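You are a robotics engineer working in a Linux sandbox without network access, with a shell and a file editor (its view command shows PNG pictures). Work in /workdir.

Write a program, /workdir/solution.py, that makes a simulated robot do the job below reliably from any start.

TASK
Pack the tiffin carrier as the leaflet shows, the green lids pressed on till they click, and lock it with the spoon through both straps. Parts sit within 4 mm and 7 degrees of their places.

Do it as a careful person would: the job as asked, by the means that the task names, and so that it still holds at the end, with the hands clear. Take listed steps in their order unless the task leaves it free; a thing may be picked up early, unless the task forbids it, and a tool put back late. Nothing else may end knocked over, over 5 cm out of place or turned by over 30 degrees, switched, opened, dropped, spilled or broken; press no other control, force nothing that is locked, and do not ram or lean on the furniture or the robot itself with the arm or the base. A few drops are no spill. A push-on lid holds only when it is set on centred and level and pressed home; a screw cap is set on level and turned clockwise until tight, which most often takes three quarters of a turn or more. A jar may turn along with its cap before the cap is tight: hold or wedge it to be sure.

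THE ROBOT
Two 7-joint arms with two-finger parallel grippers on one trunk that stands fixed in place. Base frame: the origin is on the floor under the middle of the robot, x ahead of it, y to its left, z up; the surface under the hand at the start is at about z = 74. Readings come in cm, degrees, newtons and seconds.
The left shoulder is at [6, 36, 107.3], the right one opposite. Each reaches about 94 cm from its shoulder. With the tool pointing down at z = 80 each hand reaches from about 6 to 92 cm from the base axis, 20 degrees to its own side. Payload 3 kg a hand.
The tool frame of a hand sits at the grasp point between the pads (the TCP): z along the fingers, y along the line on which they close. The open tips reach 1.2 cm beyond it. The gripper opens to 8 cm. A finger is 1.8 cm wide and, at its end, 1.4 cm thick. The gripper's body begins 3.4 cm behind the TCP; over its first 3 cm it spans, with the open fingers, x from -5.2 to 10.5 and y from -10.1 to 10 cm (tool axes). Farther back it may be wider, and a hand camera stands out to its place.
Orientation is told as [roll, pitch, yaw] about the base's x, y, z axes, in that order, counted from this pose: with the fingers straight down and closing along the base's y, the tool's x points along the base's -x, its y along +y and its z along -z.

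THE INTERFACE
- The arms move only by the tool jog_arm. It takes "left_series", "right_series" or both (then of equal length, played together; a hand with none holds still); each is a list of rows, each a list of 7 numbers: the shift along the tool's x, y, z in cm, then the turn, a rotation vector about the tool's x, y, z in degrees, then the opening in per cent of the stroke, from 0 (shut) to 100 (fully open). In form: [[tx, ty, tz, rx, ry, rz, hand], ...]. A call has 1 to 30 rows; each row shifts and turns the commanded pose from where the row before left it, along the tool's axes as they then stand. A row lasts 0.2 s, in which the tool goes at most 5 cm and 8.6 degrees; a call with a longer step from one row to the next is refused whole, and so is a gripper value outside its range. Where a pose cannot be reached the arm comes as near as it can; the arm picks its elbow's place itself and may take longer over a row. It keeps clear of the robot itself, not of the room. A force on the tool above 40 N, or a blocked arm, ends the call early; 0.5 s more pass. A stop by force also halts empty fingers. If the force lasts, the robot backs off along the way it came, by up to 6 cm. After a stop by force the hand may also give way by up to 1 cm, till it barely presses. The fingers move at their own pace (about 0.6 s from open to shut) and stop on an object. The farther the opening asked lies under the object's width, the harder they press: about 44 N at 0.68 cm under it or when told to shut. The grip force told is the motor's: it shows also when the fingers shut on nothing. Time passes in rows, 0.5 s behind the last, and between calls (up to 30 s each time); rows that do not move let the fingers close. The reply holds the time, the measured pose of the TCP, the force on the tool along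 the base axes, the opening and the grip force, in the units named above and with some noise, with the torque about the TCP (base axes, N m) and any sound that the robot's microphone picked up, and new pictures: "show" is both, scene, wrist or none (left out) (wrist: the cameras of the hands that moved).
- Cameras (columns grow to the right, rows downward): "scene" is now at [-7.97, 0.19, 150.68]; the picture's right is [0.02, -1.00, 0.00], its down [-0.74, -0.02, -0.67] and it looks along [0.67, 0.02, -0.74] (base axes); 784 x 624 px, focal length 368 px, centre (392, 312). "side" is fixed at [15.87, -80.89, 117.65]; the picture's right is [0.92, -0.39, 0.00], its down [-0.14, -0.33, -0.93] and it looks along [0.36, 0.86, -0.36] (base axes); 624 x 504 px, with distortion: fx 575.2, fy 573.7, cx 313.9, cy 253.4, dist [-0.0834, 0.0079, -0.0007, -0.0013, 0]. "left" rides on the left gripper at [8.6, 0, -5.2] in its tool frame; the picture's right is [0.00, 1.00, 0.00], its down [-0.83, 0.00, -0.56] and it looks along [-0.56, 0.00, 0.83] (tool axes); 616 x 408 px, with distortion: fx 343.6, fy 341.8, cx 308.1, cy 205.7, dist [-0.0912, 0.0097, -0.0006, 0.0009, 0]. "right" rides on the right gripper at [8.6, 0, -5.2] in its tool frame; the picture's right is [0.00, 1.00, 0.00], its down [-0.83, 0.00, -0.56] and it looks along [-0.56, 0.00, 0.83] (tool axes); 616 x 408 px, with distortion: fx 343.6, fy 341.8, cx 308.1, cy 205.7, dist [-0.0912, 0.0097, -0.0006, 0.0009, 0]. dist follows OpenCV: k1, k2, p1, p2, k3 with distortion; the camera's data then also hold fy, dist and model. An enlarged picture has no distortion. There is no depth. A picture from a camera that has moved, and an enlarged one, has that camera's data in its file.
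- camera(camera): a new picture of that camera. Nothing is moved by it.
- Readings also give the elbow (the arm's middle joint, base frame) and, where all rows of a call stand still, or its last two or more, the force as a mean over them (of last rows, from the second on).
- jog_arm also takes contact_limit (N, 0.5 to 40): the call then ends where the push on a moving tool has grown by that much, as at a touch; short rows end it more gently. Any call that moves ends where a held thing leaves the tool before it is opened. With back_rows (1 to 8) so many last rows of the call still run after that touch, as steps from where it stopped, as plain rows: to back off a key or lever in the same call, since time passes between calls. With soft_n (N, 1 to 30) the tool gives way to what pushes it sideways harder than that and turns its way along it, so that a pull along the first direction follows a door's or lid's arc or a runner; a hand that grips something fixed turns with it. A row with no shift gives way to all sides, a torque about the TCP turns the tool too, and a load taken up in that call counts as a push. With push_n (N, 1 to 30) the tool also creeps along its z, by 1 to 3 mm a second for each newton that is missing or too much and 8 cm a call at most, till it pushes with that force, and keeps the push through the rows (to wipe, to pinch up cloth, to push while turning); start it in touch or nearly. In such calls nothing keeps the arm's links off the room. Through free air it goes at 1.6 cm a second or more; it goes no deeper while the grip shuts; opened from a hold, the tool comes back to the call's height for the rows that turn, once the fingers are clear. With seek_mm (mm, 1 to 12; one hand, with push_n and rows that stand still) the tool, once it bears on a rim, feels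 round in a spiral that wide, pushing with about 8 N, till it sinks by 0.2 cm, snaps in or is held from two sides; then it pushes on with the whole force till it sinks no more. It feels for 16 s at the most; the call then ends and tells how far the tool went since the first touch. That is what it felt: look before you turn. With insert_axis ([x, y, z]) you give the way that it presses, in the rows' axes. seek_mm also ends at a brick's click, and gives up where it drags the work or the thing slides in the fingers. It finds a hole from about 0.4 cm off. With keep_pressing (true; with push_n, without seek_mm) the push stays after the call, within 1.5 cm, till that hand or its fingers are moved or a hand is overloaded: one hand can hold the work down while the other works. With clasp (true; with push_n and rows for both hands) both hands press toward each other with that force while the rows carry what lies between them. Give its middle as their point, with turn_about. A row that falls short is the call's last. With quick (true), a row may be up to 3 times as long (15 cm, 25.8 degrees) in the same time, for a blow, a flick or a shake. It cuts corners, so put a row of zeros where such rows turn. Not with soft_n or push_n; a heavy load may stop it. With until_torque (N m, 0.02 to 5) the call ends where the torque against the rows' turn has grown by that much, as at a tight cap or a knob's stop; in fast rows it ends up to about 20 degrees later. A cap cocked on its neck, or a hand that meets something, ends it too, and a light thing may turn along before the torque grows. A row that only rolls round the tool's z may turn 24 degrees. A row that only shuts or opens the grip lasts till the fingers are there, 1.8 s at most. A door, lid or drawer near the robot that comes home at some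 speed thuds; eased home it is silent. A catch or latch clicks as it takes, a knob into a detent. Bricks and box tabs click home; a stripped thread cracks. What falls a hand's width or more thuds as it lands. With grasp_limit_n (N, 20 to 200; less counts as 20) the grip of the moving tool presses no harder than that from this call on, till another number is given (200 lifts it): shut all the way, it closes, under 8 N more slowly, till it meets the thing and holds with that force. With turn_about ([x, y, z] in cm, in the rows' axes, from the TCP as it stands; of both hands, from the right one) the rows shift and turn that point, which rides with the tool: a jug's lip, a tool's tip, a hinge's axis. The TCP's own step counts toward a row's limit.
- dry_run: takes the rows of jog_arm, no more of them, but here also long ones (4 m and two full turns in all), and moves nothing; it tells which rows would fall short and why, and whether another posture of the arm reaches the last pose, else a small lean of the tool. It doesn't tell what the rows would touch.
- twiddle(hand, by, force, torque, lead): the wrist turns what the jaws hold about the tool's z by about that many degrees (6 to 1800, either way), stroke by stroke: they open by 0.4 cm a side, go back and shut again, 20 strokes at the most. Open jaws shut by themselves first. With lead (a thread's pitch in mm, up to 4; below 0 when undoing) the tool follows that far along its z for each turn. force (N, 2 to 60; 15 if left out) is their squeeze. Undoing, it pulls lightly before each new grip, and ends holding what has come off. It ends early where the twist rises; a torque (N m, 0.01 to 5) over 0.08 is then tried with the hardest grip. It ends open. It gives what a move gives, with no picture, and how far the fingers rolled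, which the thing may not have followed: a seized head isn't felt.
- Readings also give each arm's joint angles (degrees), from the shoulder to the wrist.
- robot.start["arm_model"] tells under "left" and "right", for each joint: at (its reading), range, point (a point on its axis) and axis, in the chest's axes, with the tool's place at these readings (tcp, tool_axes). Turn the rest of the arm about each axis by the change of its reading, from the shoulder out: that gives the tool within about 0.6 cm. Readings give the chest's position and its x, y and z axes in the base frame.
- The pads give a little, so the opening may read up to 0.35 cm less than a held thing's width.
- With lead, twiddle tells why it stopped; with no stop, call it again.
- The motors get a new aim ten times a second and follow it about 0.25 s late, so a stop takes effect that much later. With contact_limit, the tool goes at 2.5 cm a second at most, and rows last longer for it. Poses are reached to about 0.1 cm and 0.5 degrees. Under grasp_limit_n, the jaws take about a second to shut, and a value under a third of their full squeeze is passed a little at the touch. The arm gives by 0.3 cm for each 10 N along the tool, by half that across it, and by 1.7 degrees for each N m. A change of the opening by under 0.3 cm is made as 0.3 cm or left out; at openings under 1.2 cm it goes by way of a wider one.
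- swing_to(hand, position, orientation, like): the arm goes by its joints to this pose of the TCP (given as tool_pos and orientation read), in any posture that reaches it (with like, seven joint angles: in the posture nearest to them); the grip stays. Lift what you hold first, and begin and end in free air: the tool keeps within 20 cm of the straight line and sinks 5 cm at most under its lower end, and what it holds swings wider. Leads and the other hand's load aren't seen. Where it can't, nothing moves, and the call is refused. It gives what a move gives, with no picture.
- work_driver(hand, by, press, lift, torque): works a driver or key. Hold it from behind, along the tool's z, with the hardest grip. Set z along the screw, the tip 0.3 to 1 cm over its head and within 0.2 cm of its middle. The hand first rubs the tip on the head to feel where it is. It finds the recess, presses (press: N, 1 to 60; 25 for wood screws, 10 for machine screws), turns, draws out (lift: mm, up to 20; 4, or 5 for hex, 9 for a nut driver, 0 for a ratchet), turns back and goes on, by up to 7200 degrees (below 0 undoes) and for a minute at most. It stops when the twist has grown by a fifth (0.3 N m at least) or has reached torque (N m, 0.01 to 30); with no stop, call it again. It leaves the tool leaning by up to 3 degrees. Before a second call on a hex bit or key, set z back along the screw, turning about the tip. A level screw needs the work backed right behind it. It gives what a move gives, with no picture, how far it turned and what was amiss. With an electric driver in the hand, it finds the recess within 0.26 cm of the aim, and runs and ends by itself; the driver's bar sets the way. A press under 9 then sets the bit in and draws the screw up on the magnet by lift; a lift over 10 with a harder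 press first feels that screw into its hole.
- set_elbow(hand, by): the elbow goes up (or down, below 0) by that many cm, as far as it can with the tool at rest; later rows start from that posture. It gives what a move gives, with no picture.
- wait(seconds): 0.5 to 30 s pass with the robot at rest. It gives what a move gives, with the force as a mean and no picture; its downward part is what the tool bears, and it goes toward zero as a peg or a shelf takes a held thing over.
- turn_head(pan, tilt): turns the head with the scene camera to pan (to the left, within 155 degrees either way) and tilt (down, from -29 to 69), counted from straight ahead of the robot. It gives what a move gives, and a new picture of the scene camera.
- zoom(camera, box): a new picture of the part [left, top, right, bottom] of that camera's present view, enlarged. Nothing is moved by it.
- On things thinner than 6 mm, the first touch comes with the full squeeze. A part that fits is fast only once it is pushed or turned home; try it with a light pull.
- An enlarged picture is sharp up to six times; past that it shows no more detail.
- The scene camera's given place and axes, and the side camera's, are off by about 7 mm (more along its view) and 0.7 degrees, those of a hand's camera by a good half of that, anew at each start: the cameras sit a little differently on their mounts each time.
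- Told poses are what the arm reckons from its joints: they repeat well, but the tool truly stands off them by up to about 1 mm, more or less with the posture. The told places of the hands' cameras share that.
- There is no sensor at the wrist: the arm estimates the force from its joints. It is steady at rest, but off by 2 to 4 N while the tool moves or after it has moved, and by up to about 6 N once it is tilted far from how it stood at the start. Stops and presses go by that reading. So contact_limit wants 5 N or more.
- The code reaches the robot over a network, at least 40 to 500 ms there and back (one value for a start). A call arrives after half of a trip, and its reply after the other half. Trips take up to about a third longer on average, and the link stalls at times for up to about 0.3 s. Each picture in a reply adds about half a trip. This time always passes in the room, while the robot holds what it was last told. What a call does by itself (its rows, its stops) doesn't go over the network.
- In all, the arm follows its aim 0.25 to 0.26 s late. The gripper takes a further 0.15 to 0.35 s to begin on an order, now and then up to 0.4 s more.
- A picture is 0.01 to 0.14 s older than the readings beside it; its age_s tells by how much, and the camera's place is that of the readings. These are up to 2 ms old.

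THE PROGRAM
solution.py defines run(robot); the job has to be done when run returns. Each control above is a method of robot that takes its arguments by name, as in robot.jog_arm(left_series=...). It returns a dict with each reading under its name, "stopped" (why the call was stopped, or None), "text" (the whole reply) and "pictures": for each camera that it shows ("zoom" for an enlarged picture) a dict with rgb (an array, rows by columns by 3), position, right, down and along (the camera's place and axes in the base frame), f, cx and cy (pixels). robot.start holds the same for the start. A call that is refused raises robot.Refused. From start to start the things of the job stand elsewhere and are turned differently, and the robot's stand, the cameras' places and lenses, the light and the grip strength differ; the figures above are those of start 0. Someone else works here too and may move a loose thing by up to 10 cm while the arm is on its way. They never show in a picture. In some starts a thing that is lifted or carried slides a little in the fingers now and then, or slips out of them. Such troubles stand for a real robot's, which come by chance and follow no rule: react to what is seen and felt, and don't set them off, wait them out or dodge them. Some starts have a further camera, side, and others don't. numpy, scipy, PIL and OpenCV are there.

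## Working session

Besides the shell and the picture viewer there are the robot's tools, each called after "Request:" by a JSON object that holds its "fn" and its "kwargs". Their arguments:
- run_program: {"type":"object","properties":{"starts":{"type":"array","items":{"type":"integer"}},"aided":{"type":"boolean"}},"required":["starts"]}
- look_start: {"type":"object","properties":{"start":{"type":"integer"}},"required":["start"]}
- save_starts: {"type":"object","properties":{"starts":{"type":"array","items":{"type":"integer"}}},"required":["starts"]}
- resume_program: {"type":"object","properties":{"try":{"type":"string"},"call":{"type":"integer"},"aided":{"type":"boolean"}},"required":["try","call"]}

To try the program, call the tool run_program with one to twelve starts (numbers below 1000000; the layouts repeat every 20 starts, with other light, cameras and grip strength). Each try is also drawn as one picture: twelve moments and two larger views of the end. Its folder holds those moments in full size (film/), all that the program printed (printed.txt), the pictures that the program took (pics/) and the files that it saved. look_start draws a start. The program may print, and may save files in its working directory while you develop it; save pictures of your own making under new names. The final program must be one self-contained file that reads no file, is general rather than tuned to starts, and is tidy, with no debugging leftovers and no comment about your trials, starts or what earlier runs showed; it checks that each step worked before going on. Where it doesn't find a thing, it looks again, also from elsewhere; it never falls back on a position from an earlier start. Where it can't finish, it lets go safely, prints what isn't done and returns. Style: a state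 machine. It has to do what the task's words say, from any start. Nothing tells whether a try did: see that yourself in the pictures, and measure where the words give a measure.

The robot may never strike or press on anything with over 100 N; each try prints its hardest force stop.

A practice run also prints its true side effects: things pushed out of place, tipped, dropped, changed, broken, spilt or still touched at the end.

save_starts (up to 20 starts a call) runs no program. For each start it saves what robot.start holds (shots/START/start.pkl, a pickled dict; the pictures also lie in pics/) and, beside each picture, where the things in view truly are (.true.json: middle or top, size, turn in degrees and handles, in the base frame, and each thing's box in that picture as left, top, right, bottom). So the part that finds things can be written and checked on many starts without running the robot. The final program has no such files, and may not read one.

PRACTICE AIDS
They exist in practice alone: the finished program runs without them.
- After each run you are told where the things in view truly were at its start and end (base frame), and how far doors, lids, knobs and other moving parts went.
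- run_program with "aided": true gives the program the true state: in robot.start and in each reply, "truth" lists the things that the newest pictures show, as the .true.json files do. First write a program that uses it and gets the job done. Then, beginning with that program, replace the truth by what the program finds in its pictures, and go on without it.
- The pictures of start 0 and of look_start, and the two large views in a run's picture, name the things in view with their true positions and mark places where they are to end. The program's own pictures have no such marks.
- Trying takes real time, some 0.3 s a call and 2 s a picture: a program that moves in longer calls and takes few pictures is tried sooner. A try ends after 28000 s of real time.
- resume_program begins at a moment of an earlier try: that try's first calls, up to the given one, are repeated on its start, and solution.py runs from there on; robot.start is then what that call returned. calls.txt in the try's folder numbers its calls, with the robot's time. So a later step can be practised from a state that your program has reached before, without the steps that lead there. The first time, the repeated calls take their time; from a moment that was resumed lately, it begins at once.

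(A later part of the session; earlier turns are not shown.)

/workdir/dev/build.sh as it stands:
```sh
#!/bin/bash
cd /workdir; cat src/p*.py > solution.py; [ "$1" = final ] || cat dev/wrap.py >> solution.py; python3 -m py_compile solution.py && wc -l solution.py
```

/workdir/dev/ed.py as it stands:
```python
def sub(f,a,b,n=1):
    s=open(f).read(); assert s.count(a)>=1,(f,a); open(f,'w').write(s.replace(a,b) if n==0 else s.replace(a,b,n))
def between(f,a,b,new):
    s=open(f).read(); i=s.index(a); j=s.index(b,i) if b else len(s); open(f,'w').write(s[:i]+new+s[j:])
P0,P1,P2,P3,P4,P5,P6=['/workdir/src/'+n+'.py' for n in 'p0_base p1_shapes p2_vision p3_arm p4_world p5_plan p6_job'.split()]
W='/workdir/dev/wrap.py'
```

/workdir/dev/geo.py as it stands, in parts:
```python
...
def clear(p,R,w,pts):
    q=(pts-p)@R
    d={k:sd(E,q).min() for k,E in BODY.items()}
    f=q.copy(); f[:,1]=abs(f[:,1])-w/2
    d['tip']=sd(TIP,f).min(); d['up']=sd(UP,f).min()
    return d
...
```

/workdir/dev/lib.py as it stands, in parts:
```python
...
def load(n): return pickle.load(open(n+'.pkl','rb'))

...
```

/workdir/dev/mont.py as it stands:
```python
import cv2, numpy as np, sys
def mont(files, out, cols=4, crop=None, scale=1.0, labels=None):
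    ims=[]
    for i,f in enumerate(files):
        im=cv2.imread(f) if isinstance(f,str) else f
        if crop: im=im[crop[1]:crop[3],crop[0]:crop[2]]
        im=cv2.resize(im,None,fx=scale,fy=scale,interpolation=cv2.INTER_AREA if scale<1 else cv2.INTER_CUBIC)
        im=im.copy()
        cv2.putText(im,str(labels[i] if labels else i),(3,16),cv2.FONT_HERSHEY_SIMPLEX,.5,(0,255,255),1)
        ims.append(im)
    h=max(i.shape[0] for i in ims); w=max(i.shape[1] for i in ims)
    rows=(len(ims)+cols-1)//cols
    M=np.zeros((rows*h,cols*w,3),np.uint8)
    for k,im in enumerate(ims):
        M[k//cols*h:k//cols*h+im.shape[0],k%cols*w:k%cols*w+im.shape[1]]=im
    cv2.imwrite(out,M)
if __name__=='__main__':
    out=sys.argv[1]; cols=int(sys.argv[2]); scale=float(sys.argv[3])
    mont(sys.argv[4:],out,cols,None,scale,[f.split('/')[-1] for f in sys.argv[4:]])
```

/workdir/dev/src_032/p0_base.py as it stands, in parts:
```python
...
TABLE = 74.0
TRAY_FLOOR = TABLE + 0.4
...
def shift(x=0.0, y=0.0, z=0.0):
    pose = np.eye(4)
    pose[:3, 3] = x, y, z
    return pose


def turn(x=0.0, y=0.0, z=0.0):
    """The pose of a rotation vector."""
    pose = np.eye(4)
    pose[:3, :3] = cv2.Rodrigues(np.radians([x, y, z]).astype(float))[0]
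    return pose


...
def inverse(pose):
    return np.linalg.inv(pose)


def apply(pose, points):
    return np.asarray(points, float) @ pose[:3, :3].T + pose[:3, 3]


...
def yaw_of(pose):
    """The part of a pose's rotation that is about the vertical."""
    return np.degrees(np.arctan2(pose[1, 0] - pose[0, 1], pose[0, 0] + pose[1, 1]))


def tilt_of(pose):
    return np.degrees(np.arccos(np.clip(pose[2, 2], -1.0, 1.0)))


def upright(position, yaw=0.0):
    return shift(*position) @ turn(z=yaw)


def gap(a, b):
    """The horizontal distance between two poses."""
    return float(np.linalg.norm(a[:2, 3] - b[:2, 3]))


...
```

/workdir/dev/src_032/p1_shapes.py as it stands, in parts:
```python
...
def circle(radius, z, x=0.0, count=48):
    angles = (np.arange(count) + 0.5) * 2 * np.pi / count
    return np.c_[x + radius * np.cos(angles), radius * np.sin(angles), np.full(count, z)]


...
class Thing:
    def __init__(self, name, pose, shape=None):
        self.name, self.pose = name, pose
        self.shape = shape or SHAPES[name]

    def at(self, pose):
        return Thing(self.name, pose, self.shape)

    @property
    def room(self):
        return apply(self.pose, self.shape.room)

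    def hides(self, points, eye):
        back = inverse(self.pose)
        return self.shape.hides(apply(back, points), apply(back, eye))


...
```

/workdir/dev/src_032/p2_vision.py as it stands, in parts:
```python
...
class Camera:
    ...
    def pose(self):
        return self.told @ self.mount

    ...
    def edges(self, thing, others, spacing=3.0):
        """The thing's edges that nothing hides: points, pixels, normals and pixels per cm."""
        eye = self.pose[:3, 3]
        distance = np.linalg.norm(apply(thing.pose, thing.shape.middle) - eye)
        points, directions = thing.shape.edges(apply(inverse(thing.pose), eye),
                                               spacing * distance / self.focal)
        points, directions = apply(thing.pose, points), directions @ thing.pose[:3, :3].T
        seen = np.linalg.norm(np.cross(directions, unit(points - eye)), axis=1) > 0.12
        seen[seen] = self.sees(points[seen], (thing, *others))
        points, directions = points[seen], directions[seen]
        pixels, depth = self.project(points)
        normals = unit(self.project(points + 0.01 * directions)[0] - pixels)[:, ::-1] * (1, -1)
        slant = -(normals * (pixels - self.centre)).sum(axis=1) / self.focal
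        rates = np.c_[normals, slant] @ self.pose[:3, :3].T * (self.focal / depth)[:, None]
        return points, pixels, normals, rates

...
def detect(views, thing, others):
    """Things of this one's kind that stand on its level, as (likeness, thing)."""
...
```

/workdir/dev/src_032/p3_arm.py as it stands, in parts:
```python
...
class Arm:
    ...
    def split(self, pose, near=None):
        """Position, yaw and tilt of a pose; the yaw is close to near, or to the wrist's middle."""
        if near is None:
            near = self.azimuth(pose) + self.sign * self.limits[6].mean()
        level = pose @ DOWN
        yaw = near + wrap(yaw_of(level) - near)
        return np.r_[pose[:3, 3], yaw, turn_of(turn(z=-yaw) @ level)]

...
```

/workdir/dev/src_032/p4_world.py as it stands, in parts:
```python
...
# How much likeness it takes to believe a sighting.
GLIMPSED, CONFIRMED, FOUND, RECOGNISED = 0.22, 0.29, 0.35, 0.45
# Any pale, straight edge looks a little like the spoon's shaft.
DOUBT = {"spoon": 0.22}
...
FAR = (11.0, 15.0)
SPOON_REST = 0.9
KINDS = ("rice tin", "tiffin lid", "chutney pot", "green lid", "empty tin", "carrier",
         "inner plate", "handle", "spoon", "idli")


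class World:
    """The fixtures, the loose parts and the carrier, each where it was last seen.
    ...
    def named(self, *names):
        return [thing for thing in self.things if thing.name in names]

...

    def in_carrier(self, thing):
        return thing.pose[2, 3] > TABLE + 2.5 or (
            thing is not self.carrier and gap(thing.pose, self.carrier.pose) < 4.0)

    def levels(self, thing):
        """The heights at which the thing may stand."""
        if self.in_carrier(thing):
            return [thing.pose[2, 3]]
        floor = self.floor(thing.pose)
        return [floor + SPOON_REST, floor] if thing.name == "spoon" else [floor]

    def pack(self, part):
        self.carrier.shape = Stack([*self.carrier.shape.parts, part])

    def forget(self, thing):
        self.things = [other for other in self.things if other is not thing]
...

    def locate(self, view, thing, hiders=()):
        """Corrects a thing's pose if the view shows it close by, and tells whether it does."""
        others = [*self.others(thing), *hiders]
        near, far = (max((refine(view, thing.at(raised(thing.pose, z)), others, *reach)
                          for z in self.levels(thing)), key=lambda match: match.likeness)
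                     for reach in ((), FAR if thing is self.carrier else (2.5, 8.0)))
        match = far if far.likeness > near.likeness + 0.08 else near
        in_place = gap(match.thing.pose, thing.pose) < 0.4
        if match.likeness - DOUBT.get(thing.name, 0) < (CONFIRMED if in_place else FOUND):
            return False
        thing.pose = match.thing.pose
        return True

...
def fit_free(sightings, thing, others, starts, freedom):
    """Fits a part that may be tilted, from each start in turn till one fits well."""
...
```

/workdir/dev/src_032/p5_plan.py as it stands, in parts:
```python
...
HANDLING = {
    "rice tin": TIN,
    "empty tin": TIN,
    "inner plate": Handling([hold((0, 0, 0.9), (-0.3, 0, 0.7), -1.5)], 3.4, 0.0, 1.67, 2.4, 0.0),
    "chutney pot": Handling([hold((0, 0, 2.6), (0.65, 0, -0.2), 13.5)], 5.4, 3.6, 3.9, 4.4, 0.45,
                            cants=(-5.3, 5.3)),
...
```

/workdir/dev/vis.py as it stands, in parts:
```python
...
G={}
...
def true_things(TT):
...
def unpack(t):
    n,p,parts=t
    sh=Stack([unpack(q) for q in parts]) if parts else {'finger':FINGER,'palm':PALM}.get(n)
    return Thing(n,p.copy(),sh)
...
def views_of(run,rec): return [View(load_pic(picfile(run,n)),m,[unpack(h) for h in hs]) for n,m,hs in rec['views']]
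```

Request:
{"fn": "run_program", "kwargs": {"starts": [0,3,6,9,12], "aided": true}}

```text
start 0: the program ran to its end; ended at 783 s after 379 calls; force stops 0; side effects: tf handle was dropped, not set down; tf tin2 was dropped, not set down; tf tin1 was dropped, not set down; tf pot1 was dropped, not set down; tf lid was dropped, not set down; tf pot0 was dropped, not set down; picture: runs/034_start0/film.png
truly, at the start (base frame, cm): tiffin carrier frame middle [61.7, 0.0, 83.3], turned 105.0 degrees; rice tin middle [46.0, 21.1, 77.0], turned -93.0 degrees; small inner plate middle [64.0, -34.5, 75.2], turned -90.0 degrees; empty tiffin tin middle [46.8, 37.5, 77.0], turned -93.0 degrees; empty tiffin tin middle [63.9, 20.8, 77.0], turned -77.0 degrees; tiffin lid middle [62.9, 39.1, 75.6], turned -175.0 degrees; tiffin handle middle [65.8, -18.9, 77.3], turned -90.0 degrees; long locking spoon middle [43.3, -25.8, 75.7], turned -90.0 degrees; chutney pot middle [50.3, -14.7, 75.7], turned -90.0 degrees; small white idli middle [51.8, -29.7, 75.5], turned -90.0 degrees; chutney pot middle [50.3, -22.2, 75.7], turned -90.0 degrees; small white idli middle [51.8, -37.2, 75.5], turned -90.0 degrees; green pot lid middle [58.1, -14.7, 74.9], turned -90.0 degrees; green pot lid middle [73.5, -23.9, 74.5], turned -95.0 degrees; lunch tray middle [54.8, -25.7, 74.9], turned -90.0 degrees; tin tray middle [54.2, 28.9, 74.7], turned -93.0 degrees
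truly, at the end (base frame, cm): tiffin carrier frame middle [61.7, 0.0, 83.3], turned 105.0 degrees; rice tin middle [49.9, 16.8, 77.6], turned -92.0 degrees; small inner plate middle [63.4, -25.6, 75.5], turned -90.0 degrees; empty tiffin tin middle [47.2, 36.1, 77.0], turned -94.0 degrees; empty tiffin tin middle [63.4, 16.4, 77.5], turned -78.0 degrees; tiffin lid middle [62.5, 37.1, 75.6], turned -175.0 degrees; tiffin handle middle [65.0, -15.4, 77.9], turned -90.0 degrees; long locking spoon middle [54.3, -6.8, 75.3], turned -47.0 degrees; chutney pot middle [49.9, -14.5, 75.7], turned -93.0 degrees; small white idli middle [56.4, -16.2, 75.5], turned -90.0 degrees; chutney pot middle [50.8, -21.7, 75.7], turned -90.0 degrees; small white idli middle [54.3, -27.7, 75.5], turned -90.0 degrees; green pot lid middle [60.5, -14.2, 74.9], turned -82.0 degrees; green pot lid middle [73.5, -23.9, 74.5], turned -95.0 degrees; lunch tray middle [54.8, -25.7, 74.9], turned -90.0 degrees; yellow t-shirt middle [60.4, 76.7, 76.8], its own corners (two of the hem, then the upper outer ends) [[58.1, 71.6, 74.1], [52.6, 81.8, 74.2], [52.2, 81.1, 74.2], [65.1, 74.3, 74.1]], the middle of its top edge [66.2, 81.5, 74.5], 19% lying open
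t=782 cpu=46 calls=379

start 3: the program ran to its end; ended at 628 s after 363 calls; force stops 0; side effects: tf tin1 was dropped, not set down; tf lid was dropped, not set down; tf handle was dropped, not set down; tf pot1 was dropped, not set down; tf rice was dropped, not set down; tf pot0 was dropped, not set down; picture: runs/034_start3/film.png
truly, at the start (base frame, cm): tiffin carrier frame middle [50.1, -17.9, 83.3], turned 94.0 degrees; rice tin middle [36.5, 2.4, 77.0], turned -93.0 degrees; small inner plate middle [54.0, -54.5, 75.2], turned -90.0 degrees; empty tiffin tin middle [37.3, 18.8, 77.0], turned -93.0 degrees; empty tiffin tin middle [52.1, 1.6, 77.0], turned -93.0 degrees; tiffin lid middle [52.8, 18.0, 75.6], turned -93.0 degrees; tiffin handle middle [57.3, -39.7, 77.3], turned -103.0 degrees; long locking spoon middle [33.3, -45.8, 75.7], turned -90.0 degrees; chutney pot middle [40.3, -34.7, 75.7], turned -90.0 degrees; small white idli middle [44.0, -50.6, 75.5], turned -179.0 degrees; chutney pot middle [40.3, -42.2, 75.7], turned -90.0 degrees; small white idli middle [41.8, -57.2, 75.5], turned -90.0 degrees; green pot lid middle [48.1, -34.7, 74.9], turned -90.0 degrees; green pot lid middle [48.7, -43.2, 74.9], turned -70.0 degrees; lunch tray middle [44.8, -45.7, 74.9], turned -90.0 degrees; tiffin leaflet middle [74.4, -21.1, 87.3], turned -86.0 degrees
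truly, at the end (base frame, cm): tiffin carrier frame middle [50.1, -17.9, 83.3], turned 94.0 degrees; rice tin middle [39.7, -1.5, 77.5], turned -93.0 degrees; small inner plate middle [52.8, -41.1, 76.0], turned -96.0 degrees; empty tiffin tin middle [41.6, 14.0, 77.0], turned -91.0 degrees; empty tiffin tin middle [52.1, 1.6, 77.0], turned -93.0 degrees; tiffin lid middle [52.0, 5.5, 80.8], turned -93.0 degrees; tiffin handle middle [62.4, -39.5, 76.2], turned -104.0 degrees; long locking spoon middle [33.3, -45.8, 75.7], turned -90.0 degrees; chutney pot middle [40.7, -34.2, 75.7], turned -90.0 degrees; small white idli middle [44.7, -37.8, 75.5], turned -154.0 degrees; chutney pot middle [47.9, -52.0, 75.7], turned 139.0 degrees; small white idli middle [42.0, -56.1, 75.5], turned -90.0 degrees; green pot lid middle [48.3, -33.5, 74.9], turned -90.0 degrees; green pot lid middle [50.1, -43.9, 74.9], turned -49.0 degrees; tin tray middle [44.7, 10.2, 74.7], turned -93.0 degrees; tiffin leaflet middle [74.4, -21.1, 87.3], turned -86.0 degrees
t=627 cpu=39 calls=363

start 6: the program ran to its end; ended at 778 s after 433 calls; force stops 0; side effects: tf pot0 was dropped, not set down; tf rice was dropped, not set down; tf lid was dropped, not set down; tf tin1 was dropped, not set down; tf pot1 was dropped, not set down; tf tin2 was dropped, not set down; picture: runs/034_start6/film.png
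truly, at the start (base frame, cm): tiffin carrier frame middle [53.8, -10.6, 83.3], turned 19.0 degrees; rice tin middle [37.4, 10.2, 77.0], turned -93.0 degrees; small inner plate middle [54.0, -44.5, 75.2], turned -90.0 degrees; empty tiffin tin middle [38.3, 26.5, 77.0], turned -93.0 degrees; empty tiffin tin middle [53.0, 9.3, 77.0], turned -93.0 degrees; tiffin lid middle [53.8, 25.7, 75.6], turned -93.0 degrees; tiffin handle middle [55.8, -28.9, 77.3], turned -90.0 degrees; long locking spoon middle [33.3, -35.8, 75.7], turned -90.0 degrees; chutney pot middle [40.3, -24.7, 75.7], turned -90.0 degrees; small white idli middle [41.8, -39.7, 75.5], turned -90.0 degrees; chutney pot middle [40.3, -32.2, 75.7], turned -90.0 degrees; small white idli middle [41.8, -47.2, 75.5], turned -90.0 degrees; green pot lid middle [48.1, -24.7, 74.9], turned -90.0 degrees; green pot lid middle [48.1, -32.2, 74.9], turned -90.0 degrees; lunch tray middle [44.8, -35.7, 74.9], turned -90.0 degrees; tin tray middle [45.6, 17.9, 74.7], turned -93.0 degrees
truly, at the end (base frame, cm): tiffin carrier frame middle [53.8, -10.6, 83.3], turned 19.0 degrees; rice tin middle [39.8, 7.6, 77.0], turned -92.0 degrees; small inner plate middle [48.8, -32.2, 76.0], turned -88.0 degrees; empty tiffin tin middle [40.2, 22.6, 77.0], turned -93.0 degrees; empty tiffin tin middle [53.1, 6.0, 77.5], turned -93.0 degrees; tiffin lid middle [54.1, 21.4, 75.6], turned -95.0 degrees; tiffin handle middle [56.8, -28.5, 77.3], turned -89.0 degrees; long locking spoon middle [34.4, -33.9, 75.9], turned -90.0 degrees; chutney pot middle [41.0, -23.7, 75.7], turned -90.0 degrees; small white idli middle [42.9, -36.9, 75.5], turned -90.0 degrees; chutney pot middle [47.4, -24.2, 75.7], turned -166.0 degrees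; small white idli middle [42.4, -45.6, 75.5], turned -90.0 degrees; green pot lid middle [51.6, -26.0, 74.9], turned -71.0 degrees; green pot lid middle [45.3, -30.2, 74.9], turned -100.0 degrees; tiffin leaflet middle [76.9, -3.0, 87.3], turned -95.0 degrees; tin tray middle [45.6, 17.9, 74.7], turned -93.0 degrees
t=778 cpu=45 calls=433

start 9: the program ran to its end; ended at 745 s after 453 calls; force stops 0; side effects: tf pot0 on the floor; tf pot0 was dropped, not set down; tf pot1 was dropped, not set down; tf lid was dropped, not set down; tf tin1 was dropped, not set down; tf handle was dropped, not set down; picture: runs/034_start9/film.png
truly, at the start (base frame, cm): tiffin carrier frame middle [63.1, -1.7, 83.3], turned 2.0 degrees; rice tin middle [46.4, 16.6, 77.0], turned -85.0 degrees; small inner plate middle [64.0, -39.5, 75.2], turned -90.0 degrees; empty tiffin tin middle [44.9, 33.0, 77.0], turned -85.0 degrees; empty tiffin tin middle [61.9, 18.0, 77.0], turned -85.0 degrees; tiffin lid middle [62.8, 33.6, 75.6], turned 22.0 degrees; tiffin handle middle [65.8, -23.9, 77.3], turned -90.0 degrees; long locking spoon middle [43.3, -30.8, 75.7], turned -90.0 degrees; chutney pot middle [50.3, -19.7, 75.7], turned -90.0 degrees; small white idli middle [76.0, -33.1, 75.1], turned -121.0 degrees; chutney pot middle [50.3, -27.2, 75.7], turned -90.0 degrees; small white idli middle [51.8, -42.2, 75.5], turned -90.0 degrees; green pot lid middle [58.1, -19.7, 74.9], turned -90.0 degrees; green pot lid middle [58.1, -27.2, 74.9], turned -90.0 degrees; lunch tray middle [54.8, -30.7, 74.9], turned -90.0 degrees; tin tray middle [53.4, 25.5, 74.7], turned -85.0 degrees
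truly, at the end (base frame, cm): tiffin carrier frame middle [63.1, -1.7, 83.3], turned 2.0 degrees; rice tin middle [46.4, 16.6, 77.0], turned -85.0 degrees; small inner plate middle [59.7, -17.9, 75.2], turned -79.0 degrees; empty tiffin tin middle [55.6, 13.7, 82.2], turned -85.0 degrees; empty tiffin tin middle [61.9, 17.9, 77.0], turned -85.0 degrees; tiffin lid middle [62.9, 30.3, 75.6], turned 27.0 degrees; tiffin handle middle [65.9, -22.3, 77.8], turned -92.0 degrees; long locking spoon middle [50.1, -18.1, 75.2], turned -90.0 degrees; chutney pot middle [66.6, 9.4, 2.0], turned 32.0 degrees; small white idli middle [78.2, -33.0, 75.1], turned -120.0 degrees; chutney pot middle [53.4, -17.5, 76.4], turned -97.0 degrees; small white idli middle [53.2, -36.1, 75.5], turned -90.0 degrees; green pot lid middle [62.0, -20.4, 74.9], turned -98.0 degrees; green pot lid middle [58.8, -23.5, 75.9], turned -97.0 degrees; tiffin leaflet middle [86.7, -3.2, 87.3], turned -99.0 degrees; lunch tray middle [54.8, -30.6, 74.9], turned -90.0 degrees
t=744 cpu=46 calls=453

start 12: the program ran to its end; ended at 880 s after 441 calls; force stops 0; side effects: tf lid was dropped, not set down; tf tin1 was dropped, not set down; tf rice was dropped, not set down; tf pot0 was dropped, not set down; tf tin2 was dropped, not set down; tf pot1 was dropped, not set down; picture: runs/034_start12/film.png
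truly, at the start (base frame, cm): tiffin carrier frame middle [54.8, -10.1, 83.3], turned 99.0 degrees; rice tin middle [44.3, 9.4, 77.0], turned -95.0 degrees; small inner plate middle [64.0, -44.5, 75.2], turned -90.0 degrees; empty tiffin tin middle [45.8, 25.8, 77.0], turned -95.0 degrees; empty tiffin tin middle [59.9, 8.1, 77.0], turned -95.0 degrees; tiffin lid middle [63.6, 26.3, 75.6], turned 141.0 degrees; tiffin handle middle [65.8, -28.9, 77.3], turned -90.0 degrees; long locking spoon middle [43.3, -35.8, 75.7], turned -90.0 degrees; chutney pot middle [50.3, -24.7, 75.7], turned -90.0 degrees; small white idli middle [51.8, -39.7, 75.5], turned -90.0 degrees; chutney pot middle [50.3, -32.2, 75.7], turned -90.0 degrees; small white idli middle [51.8, -47.2, 75.5], turned -90.0 degrees; green pot lid middle [58.1, -24.7, 74.9], turned -90.0 degrees; green pot lid middle [58.1, -32.2, 74.9], turned -90.0 degrees; lunch tray middle [54.8, -35.7, 74.9], turned -90.0 degrees; tin tray middle [52.8, 16.9, 74.7], turned -95.0 degrees
truly, at the end (base frame, cm): tiffin carrier frame middle [54.8, -10.1, 83.3], turned 99.0 degrees; rice tin middle [48.2, 4.4, 77.6], turned -86.0 degrees; small inner plate middle [63.1, -40.7, 75.2], turned -90.0 degrees; empty tiffin tin middle [47.0, 21.9, 77.0], turned -94.0 degrees; empty tiffin tin middle [59.8, 6.5, 77.0], turned -95.0 degrees; tiffin lid middle [61.6, 20.1, 75.6], turned 150.0 degrees; tiffin handle middle [64.2, -26.5, 77.8], turned -90.0 degrees; long locking spoon middle [47.7, -22.7, 75.2], turned -90.0 degrees; chutney pot middle [50.3, -24.2, 75.7], turned -90.0 degrees; small white idli middle [56.2, -36.3, 75.5], turned -76.0 degrees; chutney pot middle [49.9, -41.9, 75.7], turned -92.0 degrees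; small white idli middle [48.6, -36.3, 75.5], turned -154.0 degrees; green pot lid middle [57.8, -23.6, 74.9], turned -90.0 degrees; green pot lid middle [57.8, -29.7, 74.9], turned -90.0 degrees; lunch tray middle [54.8, -35.7, 74.9], turned -90.0 degrees; yellow t-shirt middle [60.4, 66.7, 76.8], its own corners (two of the hem, then the upper outer ends) [[58.1, 61.6, 74.1], [52.6, 71.8, 74.2], [52.2, 71.1, 74.2], [65.1, 64.3, 74.1]], the middle of its top edge [66.2, 71.5, 74.5], 19% lying open
t=880 cpu=50 calls=441
```

```bash
cd /workdir && dev/build.sh >/dev/null; cat > /tmp/a.py <<'E'
import pickle,glob,collections
S=collections.defaultdict(list)
for d in sorted(glob.glob('/workdir/runs/034_*')):
    f=open(d+'/drops.pkl','rb')
    while True:
        try: r=pickle.load(f)
        except EOFError: break
        t=r['mine']; S[r['name']].append('%s:%s'%(d.split('start')[1],t and '%d°/%.1f'%(t['tilt'],t['foot_top_z'][0])))
for k,v in S.items(): print(k,' '.join(v))
print(t)
E
python3 /tmp/a.py
```

```text
spoon 0:172°/73.8 12:3°/74.3 6:2°/75.1 9:3°/74.3
empty tin 0:0°/74.4 0:7°/74.1 12:0°/74.4 12:0°/74.4 3:29°/72.6 6:0°/74.4 6:6°/74.2 9:0°/79.6
handle 0:5°/74.4 12:5°/74.4 3:118°/72.6 6:0°/74.4 9:4°/74.4
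idli 0:0°/74.4 0:0°/74.4 12:0°/74.4 12:0°/74.4 3:0°/74.4 3:0°/74.4 6:0°/74.4 6:0°/74.4 9:0°/74.4 9:0°/74.0
inner plate 0:3°/74.4 12:0°/74.4 3:10°/74.0 6:11°/74.0 9:161°/74.1
tiffin lid 0:0°/74.4 12:0°/74.4 3:0°/79.6 6:29°/73.7 9:0°/74.4
chutney pot 0:0°/74.4 0:0°/74.4 12:0°/74.4 12:0°/74.4 3:0°/74.4 3:0°/74.4 6:0°/74.4 6:0°/74.4 9:90°/73.6 9:90°/74.0
rice tin 0:7°/74.2 12:7°/74.1 3:6°/74.2 6:0°/74.4
green lid 12:0°/74.4 12:0°/74.4 3:0°/74.4 6:0°/74.4 9:0°/74.4
{'name': 'small white idli', 'centre': [78.2, -33.0, 75.1], 'size': [4.5, 4.4, 2.2], 'yaw': -120.0, 'tilt': 0, 'foot_top_z': [74.0, 76.2]}
```

```bash
cd /workdir && cat > /tmp/e.py <<'E'
from ed import *
sub(P4,'''SPOON_REST = 0.9
''','''SPOON_REST = 0.9
# The heights over a tray, and the tilts, from which a part that has fallen is fitted.
PERCHES = (0.3, 2.6, 5.2)
TILTS = [(0, 0), *circle(22.0, 0.0, count=6)[:, :2]]
FALLEN = (1.0, 1.0, 1.5, 12.0, 12.0, 5.0)
''')
between(P4,'    def in_carrier(self','    def pack(','''    def in_carrier(self, thing):
        return thing is not self.carrier and (thing.pose[2, 3] > TABLE + 12.0
                                              or gap(thing.pose, self.carrier.pose) < 6.0)

    def lies_flat(self, pose):
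        return tilt_of(pose) < 2.5 and pose[2, 3] < TRAY_FLOOR + SPOON_REST + 0.1

    def levels(self, thing):
        """The heights at which the thing may stand."""
        if self.in_carrier(thing) or not self.lies_flat(thing.pose):
            return [thing.pose[2, 3]]
        floor = self.floor(thing.pose)
        return [floor + SPOON_REST, floor] if thing.name == "spoon" else [floor]

''')
sub(P4,'''    def locate(self''','''    def find_fallen(self, views, name):
        """Adds a part that may lie tilted or on top of another, and tells whether it did."""
        others, known = self.others(), self.named("leaflet", name)
        seeds = [seed for z in PERCHES
                 for seed in detect(views, Thing(name, shift(z=TRAY_FLOOR + z)), known)]
        best, found = RECOGNISED + DOUBT.get(name, 0), None
        for _, thing in sorted(seeds, key=lambda seed: -seed[0])[:8]:
            middle = shift(*thing.shape.middle)
            starts = (thing.pose @ middle @ turn(*tilt) @ inverse(middle) for tilt in TILTS)
            likeness, thing.pose = fit_free(views, thing, others, starts, FALLEN)
            if likeness > best and all(np.linalg.norm(thing.middle - other.middle) > 2.0
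                                       for other in others):
                best, found = likeness, thing
        if found and self.lies_flat(found.pose):
            found.pose = upright(found.pose[:3, 3], yaw_of(found.pose))
        self.things += [found] if found else []
        return bool(found)

    def locate(self''')
sub(P1,'''    @property
    def room(self):
        return apply(self.pose, self.shape.room)
''','''    @property
    def room(self):
        return apply(self.pose, self.shape.room)

    @property
    def middle(self):
        return apply(self.pose, self.shape.middle)
''')
sub(P2,'np.linalg.norm(apply(thing.pose, thing.shape.middle) - eye)','np.linalg.norm(thing.middle - eye)')
E
PYTHONPATH=dev python3 /tmp/e.py; cat > dev/fallen.py <<'E'
# offline test of find_fallen on the drop data; usage: fallen.py part(0/1) [all]
import sys; sys.path.insert(0,'/workdir/dev')
from vis import *
cv2.setNumThreads(1)
def drops():
    for d in sorted(glob.glob('/workdir/runs/034_*')):
        f=open(d+'/drops.pkl','rb'); k=0
        while True:
            try: r=pickle.load(f)
            except EOFError: break
            k+=1; yield d,k,r
def world_of(r):
    w=World(); w.things=[unpack(t) for t in r['things']]; w.carrier=w.named('carrier')[0]; return w
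ff=G['fit_free']; log=[]
def spy(*a):
    s,p=ff(*a); log.append((s,p)); return s,p
G['fit_free']=spy
if __name__=='__main__':
  for i,(d,k,r) in enumerate(drops()):
    t=r['mine']
    if i%2!=int(sys.argv[1]) or not t or len(r['views'])<2: continue
    if len(sys.argv)<3 and t['tilt']==0 and t['foot_top_z'][0]<75: continue
    w=world_of(r); views=views_of(d,r)[:2]; log.clear(); t0=time.process_time(); ok=w.find_fallen(views,r['name']); th=w.things[-1]
    print(d.split('start')[1],k,r['name'],'true %d°/%.1f'%(t['tilt'],t['centre'][2]),'->',('err%s tilt %.0f'%((th.middle-t['centre']).round(2),tilt_of(th.pose))) if ok else 'NONE',np.round(sorted([s for s,_ in log])[::-1][:3],2),'%.0fs'%(time.process_time()-t0),flush=True)
E
export OMP_NUM_THREADS=1; (python3 dev/fallen.py 0 > /tmp/f0 2>&1 & python3 dev/fallen.py 1 > /tmp/f1 2>&1; wait); cat /tmp/f0 /tmp/f1 | sort -k3
```

```text
9 5 chutney pot true 90°/76.4 -> NONE [0.51 0.3  0.19] 1s
9 2 chutney pot true 90°/76.4 -> NONE [0.82 0.82 0.82] 1s
9 4 empty tin true 0°/82.2 -> err[-0.04  0.    0.1 ] tilt 0 [0.73 0.43 0.31] 8s
3 7 empty tin true 29°/79.0 -> err[0.11 0.08 0.11] tilt 28 [0.66 0.66 0.59] 9s
6 12 empty tin true 6°/77.5 -> err[0.1  0.02 0.24] tilt 6 [0.69 0.69 0.69] 7s
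0 5 empty tin true 7°/77.5 -> err[-0.1   0.06  0.16] tilt 6 [0.66 0.65 0.65] 7s
3 4 handle true 118°/76.2 -> NONE [0.43 0.35 0.34] 5s
9 1 handle true 4°/77.8 -> err[-0.05 -0.   -0.05] tilt 4 [0.82 0.82 0.82] 4s
12 9 handle true 5°/77.8 -> err[ 0.07 -0.01 -0.  ] tilt 4 [0.8 0.8 0.8] 3s
0 3 handle true 5°/77.9 -> err[ 0.07 -0.03 -0.04] tilt 5 [0.71 0.71 0.71] 4s
3 5 inner plate true 10°/76.0 -> err[-0.16  0.11  0.15] tilt 10 [0.88 0.88 0.88] 1s
6 9 inner plate true 11°/76.1 -> err[ 5.07 20.58  0.38] tilt 9 [0.88 0.88 0.88] 1s
9 3 inner plate true 161°/76.5 -> err[0.33 0.04 0.95] tilt 19 [0.74 0.74 0.74] 2s
0 6 inner plate true 3°/75.5 -> err[-0.04 -0.09  0.12] tilt 3 [0.85 0.85 0.85] 2s
3 10 rice tin true 6°/77.5 -> err[-0.16  0.03  0.17] tilt 6 [0.83 0.83 0.83] 6s
12 11 rice tin true 7°/77.6 -> err[ 0.01 -0.01  0.14] tilt 7 [0.84 0.84 0.83] 5s
0 10 rice tin true 7°/77.6 -> err[-0.01  0.1   0.04] tilt 7 [0.79 0.79 0.79] 6s
0 1 spoon true 172°/75.3 -> err[ 0.14 -0.1  -0.57] tilt 8 [0.83 0.83 0.83] 5s
6 3 spoon true 2°/75.9 -> err[-0.03 -0.01 -0.02] tilt 3 [0.89 0.89 0.89] 5s
12 13 spoon true 3°/75.2 -> err[ 0.02 -0.12  0.07] tilt 3 [0.88 0.88 0.88] 5s
9 9 spoon true 3°/75.2 -> err[-0.08 -0.01 -0.3 ] tilt 0 [0.88 0.88 0.88] 5s
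3 8 tiffin lid true 0°/80.8 -> err[0.05 0.05 0.13] tilt 0 [0.78 0.78 0.78] 1s
6 2 tiffin lid true 29°/77.8 -> err[0.06 0.01 0.12] tilt 28 [0.87 0.87 0.87] 1s
```

```bash
cd /workdir && cat > /tmp/e.py <<'E'
from ed import *
sub(P4,'''            if likeness > best and all(np.linalg.norm(thing.middle - other.middle) > 2.0
                                       for other in others):
                best, found = likeness, thing
''','''            if likeness > best and not self.in_carrier(thing) and all(
                    np.linalg.norm(thing.middle - other.middle) > 2.0 for other in others
                    if other.shape.blob[0] == thing.shape.blob[0]):
                best, found = likeness, thing
''')
sub(P4,'best, found = RECOGNISED + DOUBT.get(name, 0), None','best, found = CERTAIN + DOUBT.get(name, 0), None')
sub(P4,'GLIMPSED, CONFIRMED, FOUND, RECOGNISED = 0.22, 0.29, 0.35, 0.45','GLIMPSED, CONFIRMED, FOUND, RECOGNISED, CERTAIN = 0.22, 0.29, 0.35, 0.45, 0.56')
E
PYTHONPATH=dev python3 /tmp/e.py; cat > dev/fallen_fp.py <<'E'
from fallen import *
G['CERTAIN']=0.0; G['DOUBT']={}
for i,(d,k,r) in enumerate(drops()):
    if i%4!=int(sys.argv[1]) or len(r['views'])<2: continue
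    views=views_of(d,r)[:2]; out=[]
    T=true_things(r['truth'])
    for name in HANDLING:
        if name==r['name']: continue
        w=world_of(r); log.clear()
        if w.find_fallen(views,name):
            th=w.things[-1]; s=[s for s,p in log if np.allclose(p[:3,3],th.pose[:3,3])][0]
            near=min(T,key=lambda t:gap(t.pose,th.pose))
            if s>0.38: out.append('%s %.2f (%s %.1f z%.1f t%.0f)'%(name,s,near.name,gap(near.pose,th.pose),th.pose[2,3],tilt_of(th.pose)))
    print(d.split('start')[1],k,r['name'],'|','; '.join(out),flush=True)
E
export OMP_NUM_THREADS=1; cd dev; (timeout 560 python3 fallen_fp.py 0 > /tmp/f0 2>&1 & timeout 560 python3 fallen_fp.py 1 > /tmp/f1 2>&1; wait); cat /tmp/f0 /tmp/f1 | cut -c1-260
```

```text
0 1 spoon | inner plate 0.43 (green lid 16.4 z74.4 t6); chutney pot 0.41 (chutney pot 1.2 z76.6 t10); green lid 0.45 (green lid 0.3 z74.5 t24); handle 0.51 (leaflet 13.9 z73.8 t4)
0 5 empty tin | inner plate 0.65 (empty tin 0.1 z76.7 t10); handle 0.38 (leaflet 13.5 z73.8 t5); spoon 0.75 (spoon 0.4 z75.2 t20)
0 9 chutney pot | spoon 0.77 (spoon 0.3 z74.8 t11)
12 2 inner plate | idli 0.67 (spoon 0.4 z74.6 t40); handle 0.57 (handle 15.3 z74.1 t0); spoon 0.52 (handle 8.8 z76.5 t69)
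12 6 chutney pot | idli 0.54 (spoon 0.6 z74.4 t46); handle 0.53 (handle 15.8 z74.2 t0); spoon 0.54 (inner plate 3.1 z74.2 t21)
12 10 green lid | idli 0.59 (spoon 0.6 z74.7 t47); handle 0.44 (leaflet 13.7 z73.9 t4); spoon 0.53 (empty tin 13.9 z79.2 t30)
3 1 green lid | empty tin 0.49 (leaflet 11.0 z69.8 t43); idli 0.52 (spoon 0.3 z74.4 t39); handle 0.45 (handle 11.9 z74.0 t4); spoon 0.86 (spoon 0.1 z75.3 t3)
3 5 inner plate | idli 0.61 (spoon 0.6 z75.0 t46); handle 0.39 (handle 8.1 z74.3 t5); spoon 0.83 (spoon 0.1 z75.4 t0)
3 9 chutney pot | inner plate 0.86 (inner plate 0.3 z75.3 t10); idli 0.50 (spoon 0.5 z74.2 t44); handle 0.47 (handle 8.3 z75.8 t15); spoon 0.87 (spoon 0.2 z75.5 t2)
6 3 spoon | idli 0.59 (spoon 1.0 z76.3 t52); handle 0.44 (handle 2.8 z74.3 t0)
6 7 green lid | inner plate 0.42 (handle 17.1 z74.3 t4); chutney pot 0.73 (chutney pot 0.2 z74.5 t4); idli 0.65 (spoon 0.6 z75.4 t48); tiffin lid 0.41 (frame 17.0 z77.2 t22); handle 0.40 (frame 14.3 z73.8 t6); spoon 0.52 (empty tin 12.8 z80.1 t24)
6 11 empty tin | inner plate 0.62 (empty tin 0.4 z76.2 t15); tiffin lid 0.85 (tiffin lid 0.7 z76.7 t28); handle 0.49 (rice tin 17.3 z72.4 t57); spoon 0.43 (empty tin 21.1 z80.9 t53)
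9 3 inner plate | 
9 7 tiffin lid | empty tin 0.73 (empty tin 0.1 z79.6 t0); inner plate 0.49 (tiffin lid 0.4 z78.6 t10); handle 0.39 (rice tin 9.5 z79.5 t20); spoon 0.70 (leaflet 10.2 z75.1 t28)
0 2 empty tin | inner plate 0.62 (empty tin 0.2 z75.9 t4); tiffin lid 0.52 (empty tin 0.3 z78.6 t0)
0 6 inner plate | chutney pot 0.49 (green lid 2.2 z72.6 t28); idli 0.55 (spoon 0.7 z74.3 t47); spoon 0.83 (spoon 0.2 z75.1 t10)
0 10 rice tin | inner plate 0.59 (empty tin 0.7 z80.3 t9); idli 0.53 (empty tin 2.6 z74.4 t3); handle 0.39 (empty tin 26.2 z75.2 t46); spoon 0.58 (handle 11.0 z74.9 t57)
12 3 idli | chutney pot 0.43 (green lid 1.7 z72.5 t21); handle 0.45 (spoon 14.9 z81.5 t47); spoon 0.41 (empty tin 16.0 z76.1 t20)
12 7 empty tin | inner plate 0.64 (empty tin 0.5 z80.9 t12)
12 11 rice tin | inner plate 0.68 (empty tin 0.9 z80.6 t7); handle 0.44 (rice tin 26.8 z78.0 t5); spoon 0.60 (leaflet 14.3 z74.1 t57)
3 2 chutney pot | inner plate 0.44 (handle 9.8 z74.6 t43); green lid 0.67 (green lid 0.1 z74.2 t0); idli 0.52 (spoon 0.4 z74.3 t44); handle 0.47 (chutney pot 20.8 z73.9 t6); spoon 0.87 (spoon 0.2 z75.4 t0)
3 6 idli | inner plate 0.87 (inner plate 0.3 z75.3 t10); handle 0.46 (spoon 10.6 z75.3 t65); spoon 0.90 (spoon 0.2 z75.5 t4)
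3 10 rice tin | empty tin 0.66 (empty tin 0.2 z74.5 t0); inner plate 0.63 (empty tin 0.9 z78.3 t13); idli 0.38 (empty tin 3.1 z79.2 t36); tiffin lid 0.84 (tiffin lid 0.2 z79.5 t1); spoon 0.53 (handle 11.4 z75.9 t44)
6 4 chutney pot | green lid 0.71 (green lid 0.0 z74.3 t6); idli 0.62 (spoon 0.3 z74.8 t38); handle 0.50 (frame 14.3 z73.9 t4); spoon 0.57 (frame 14.9 z74.4 t5)
6 8 chutney pot | empty tin 0.44 (frame 16.6 z72.0 t6); inner plate 0.45 (empty tin 2.0 z80.4 t8); idli 0.58 (spoon 0.5 z75.2 t49); tiffin lid 0.42 (frame 17.0 z76.2 t9); handle 0.55 (frame 14.3 z74.0 t3); spoon 0.63 (frame 15.0 z74.2 t32)
6 12 empty tin | inner plate 0.57 (empty tin 0.4 z81.5 t13); chutney pot 0.56 (chutney pot 0.1 z74.3 t3); tiffin lid 0.89 (tiffin lid 0.2 z74.5 t0); handle 0.51 (leaflet 13.8 z74.2 t6); spoon 0.62 (handle 12.2 z75.5 t72)
9 4 empty tin | inner plate 0.63 (inner plate 0.2 z76.5 t19); handle 0.47 (rice tin 20.8 z79.3 t20); spoon 0.64 (empty tin 16.7 z75.6 t63)
9 8 idli | inner plate 0.55 (inner plate 0.1 z75.3 t0); handle 0.44 (spoon 18.6 z76.4 t47); spoon 0.40 (chutney pot 10.1 z75.6 t9)
```

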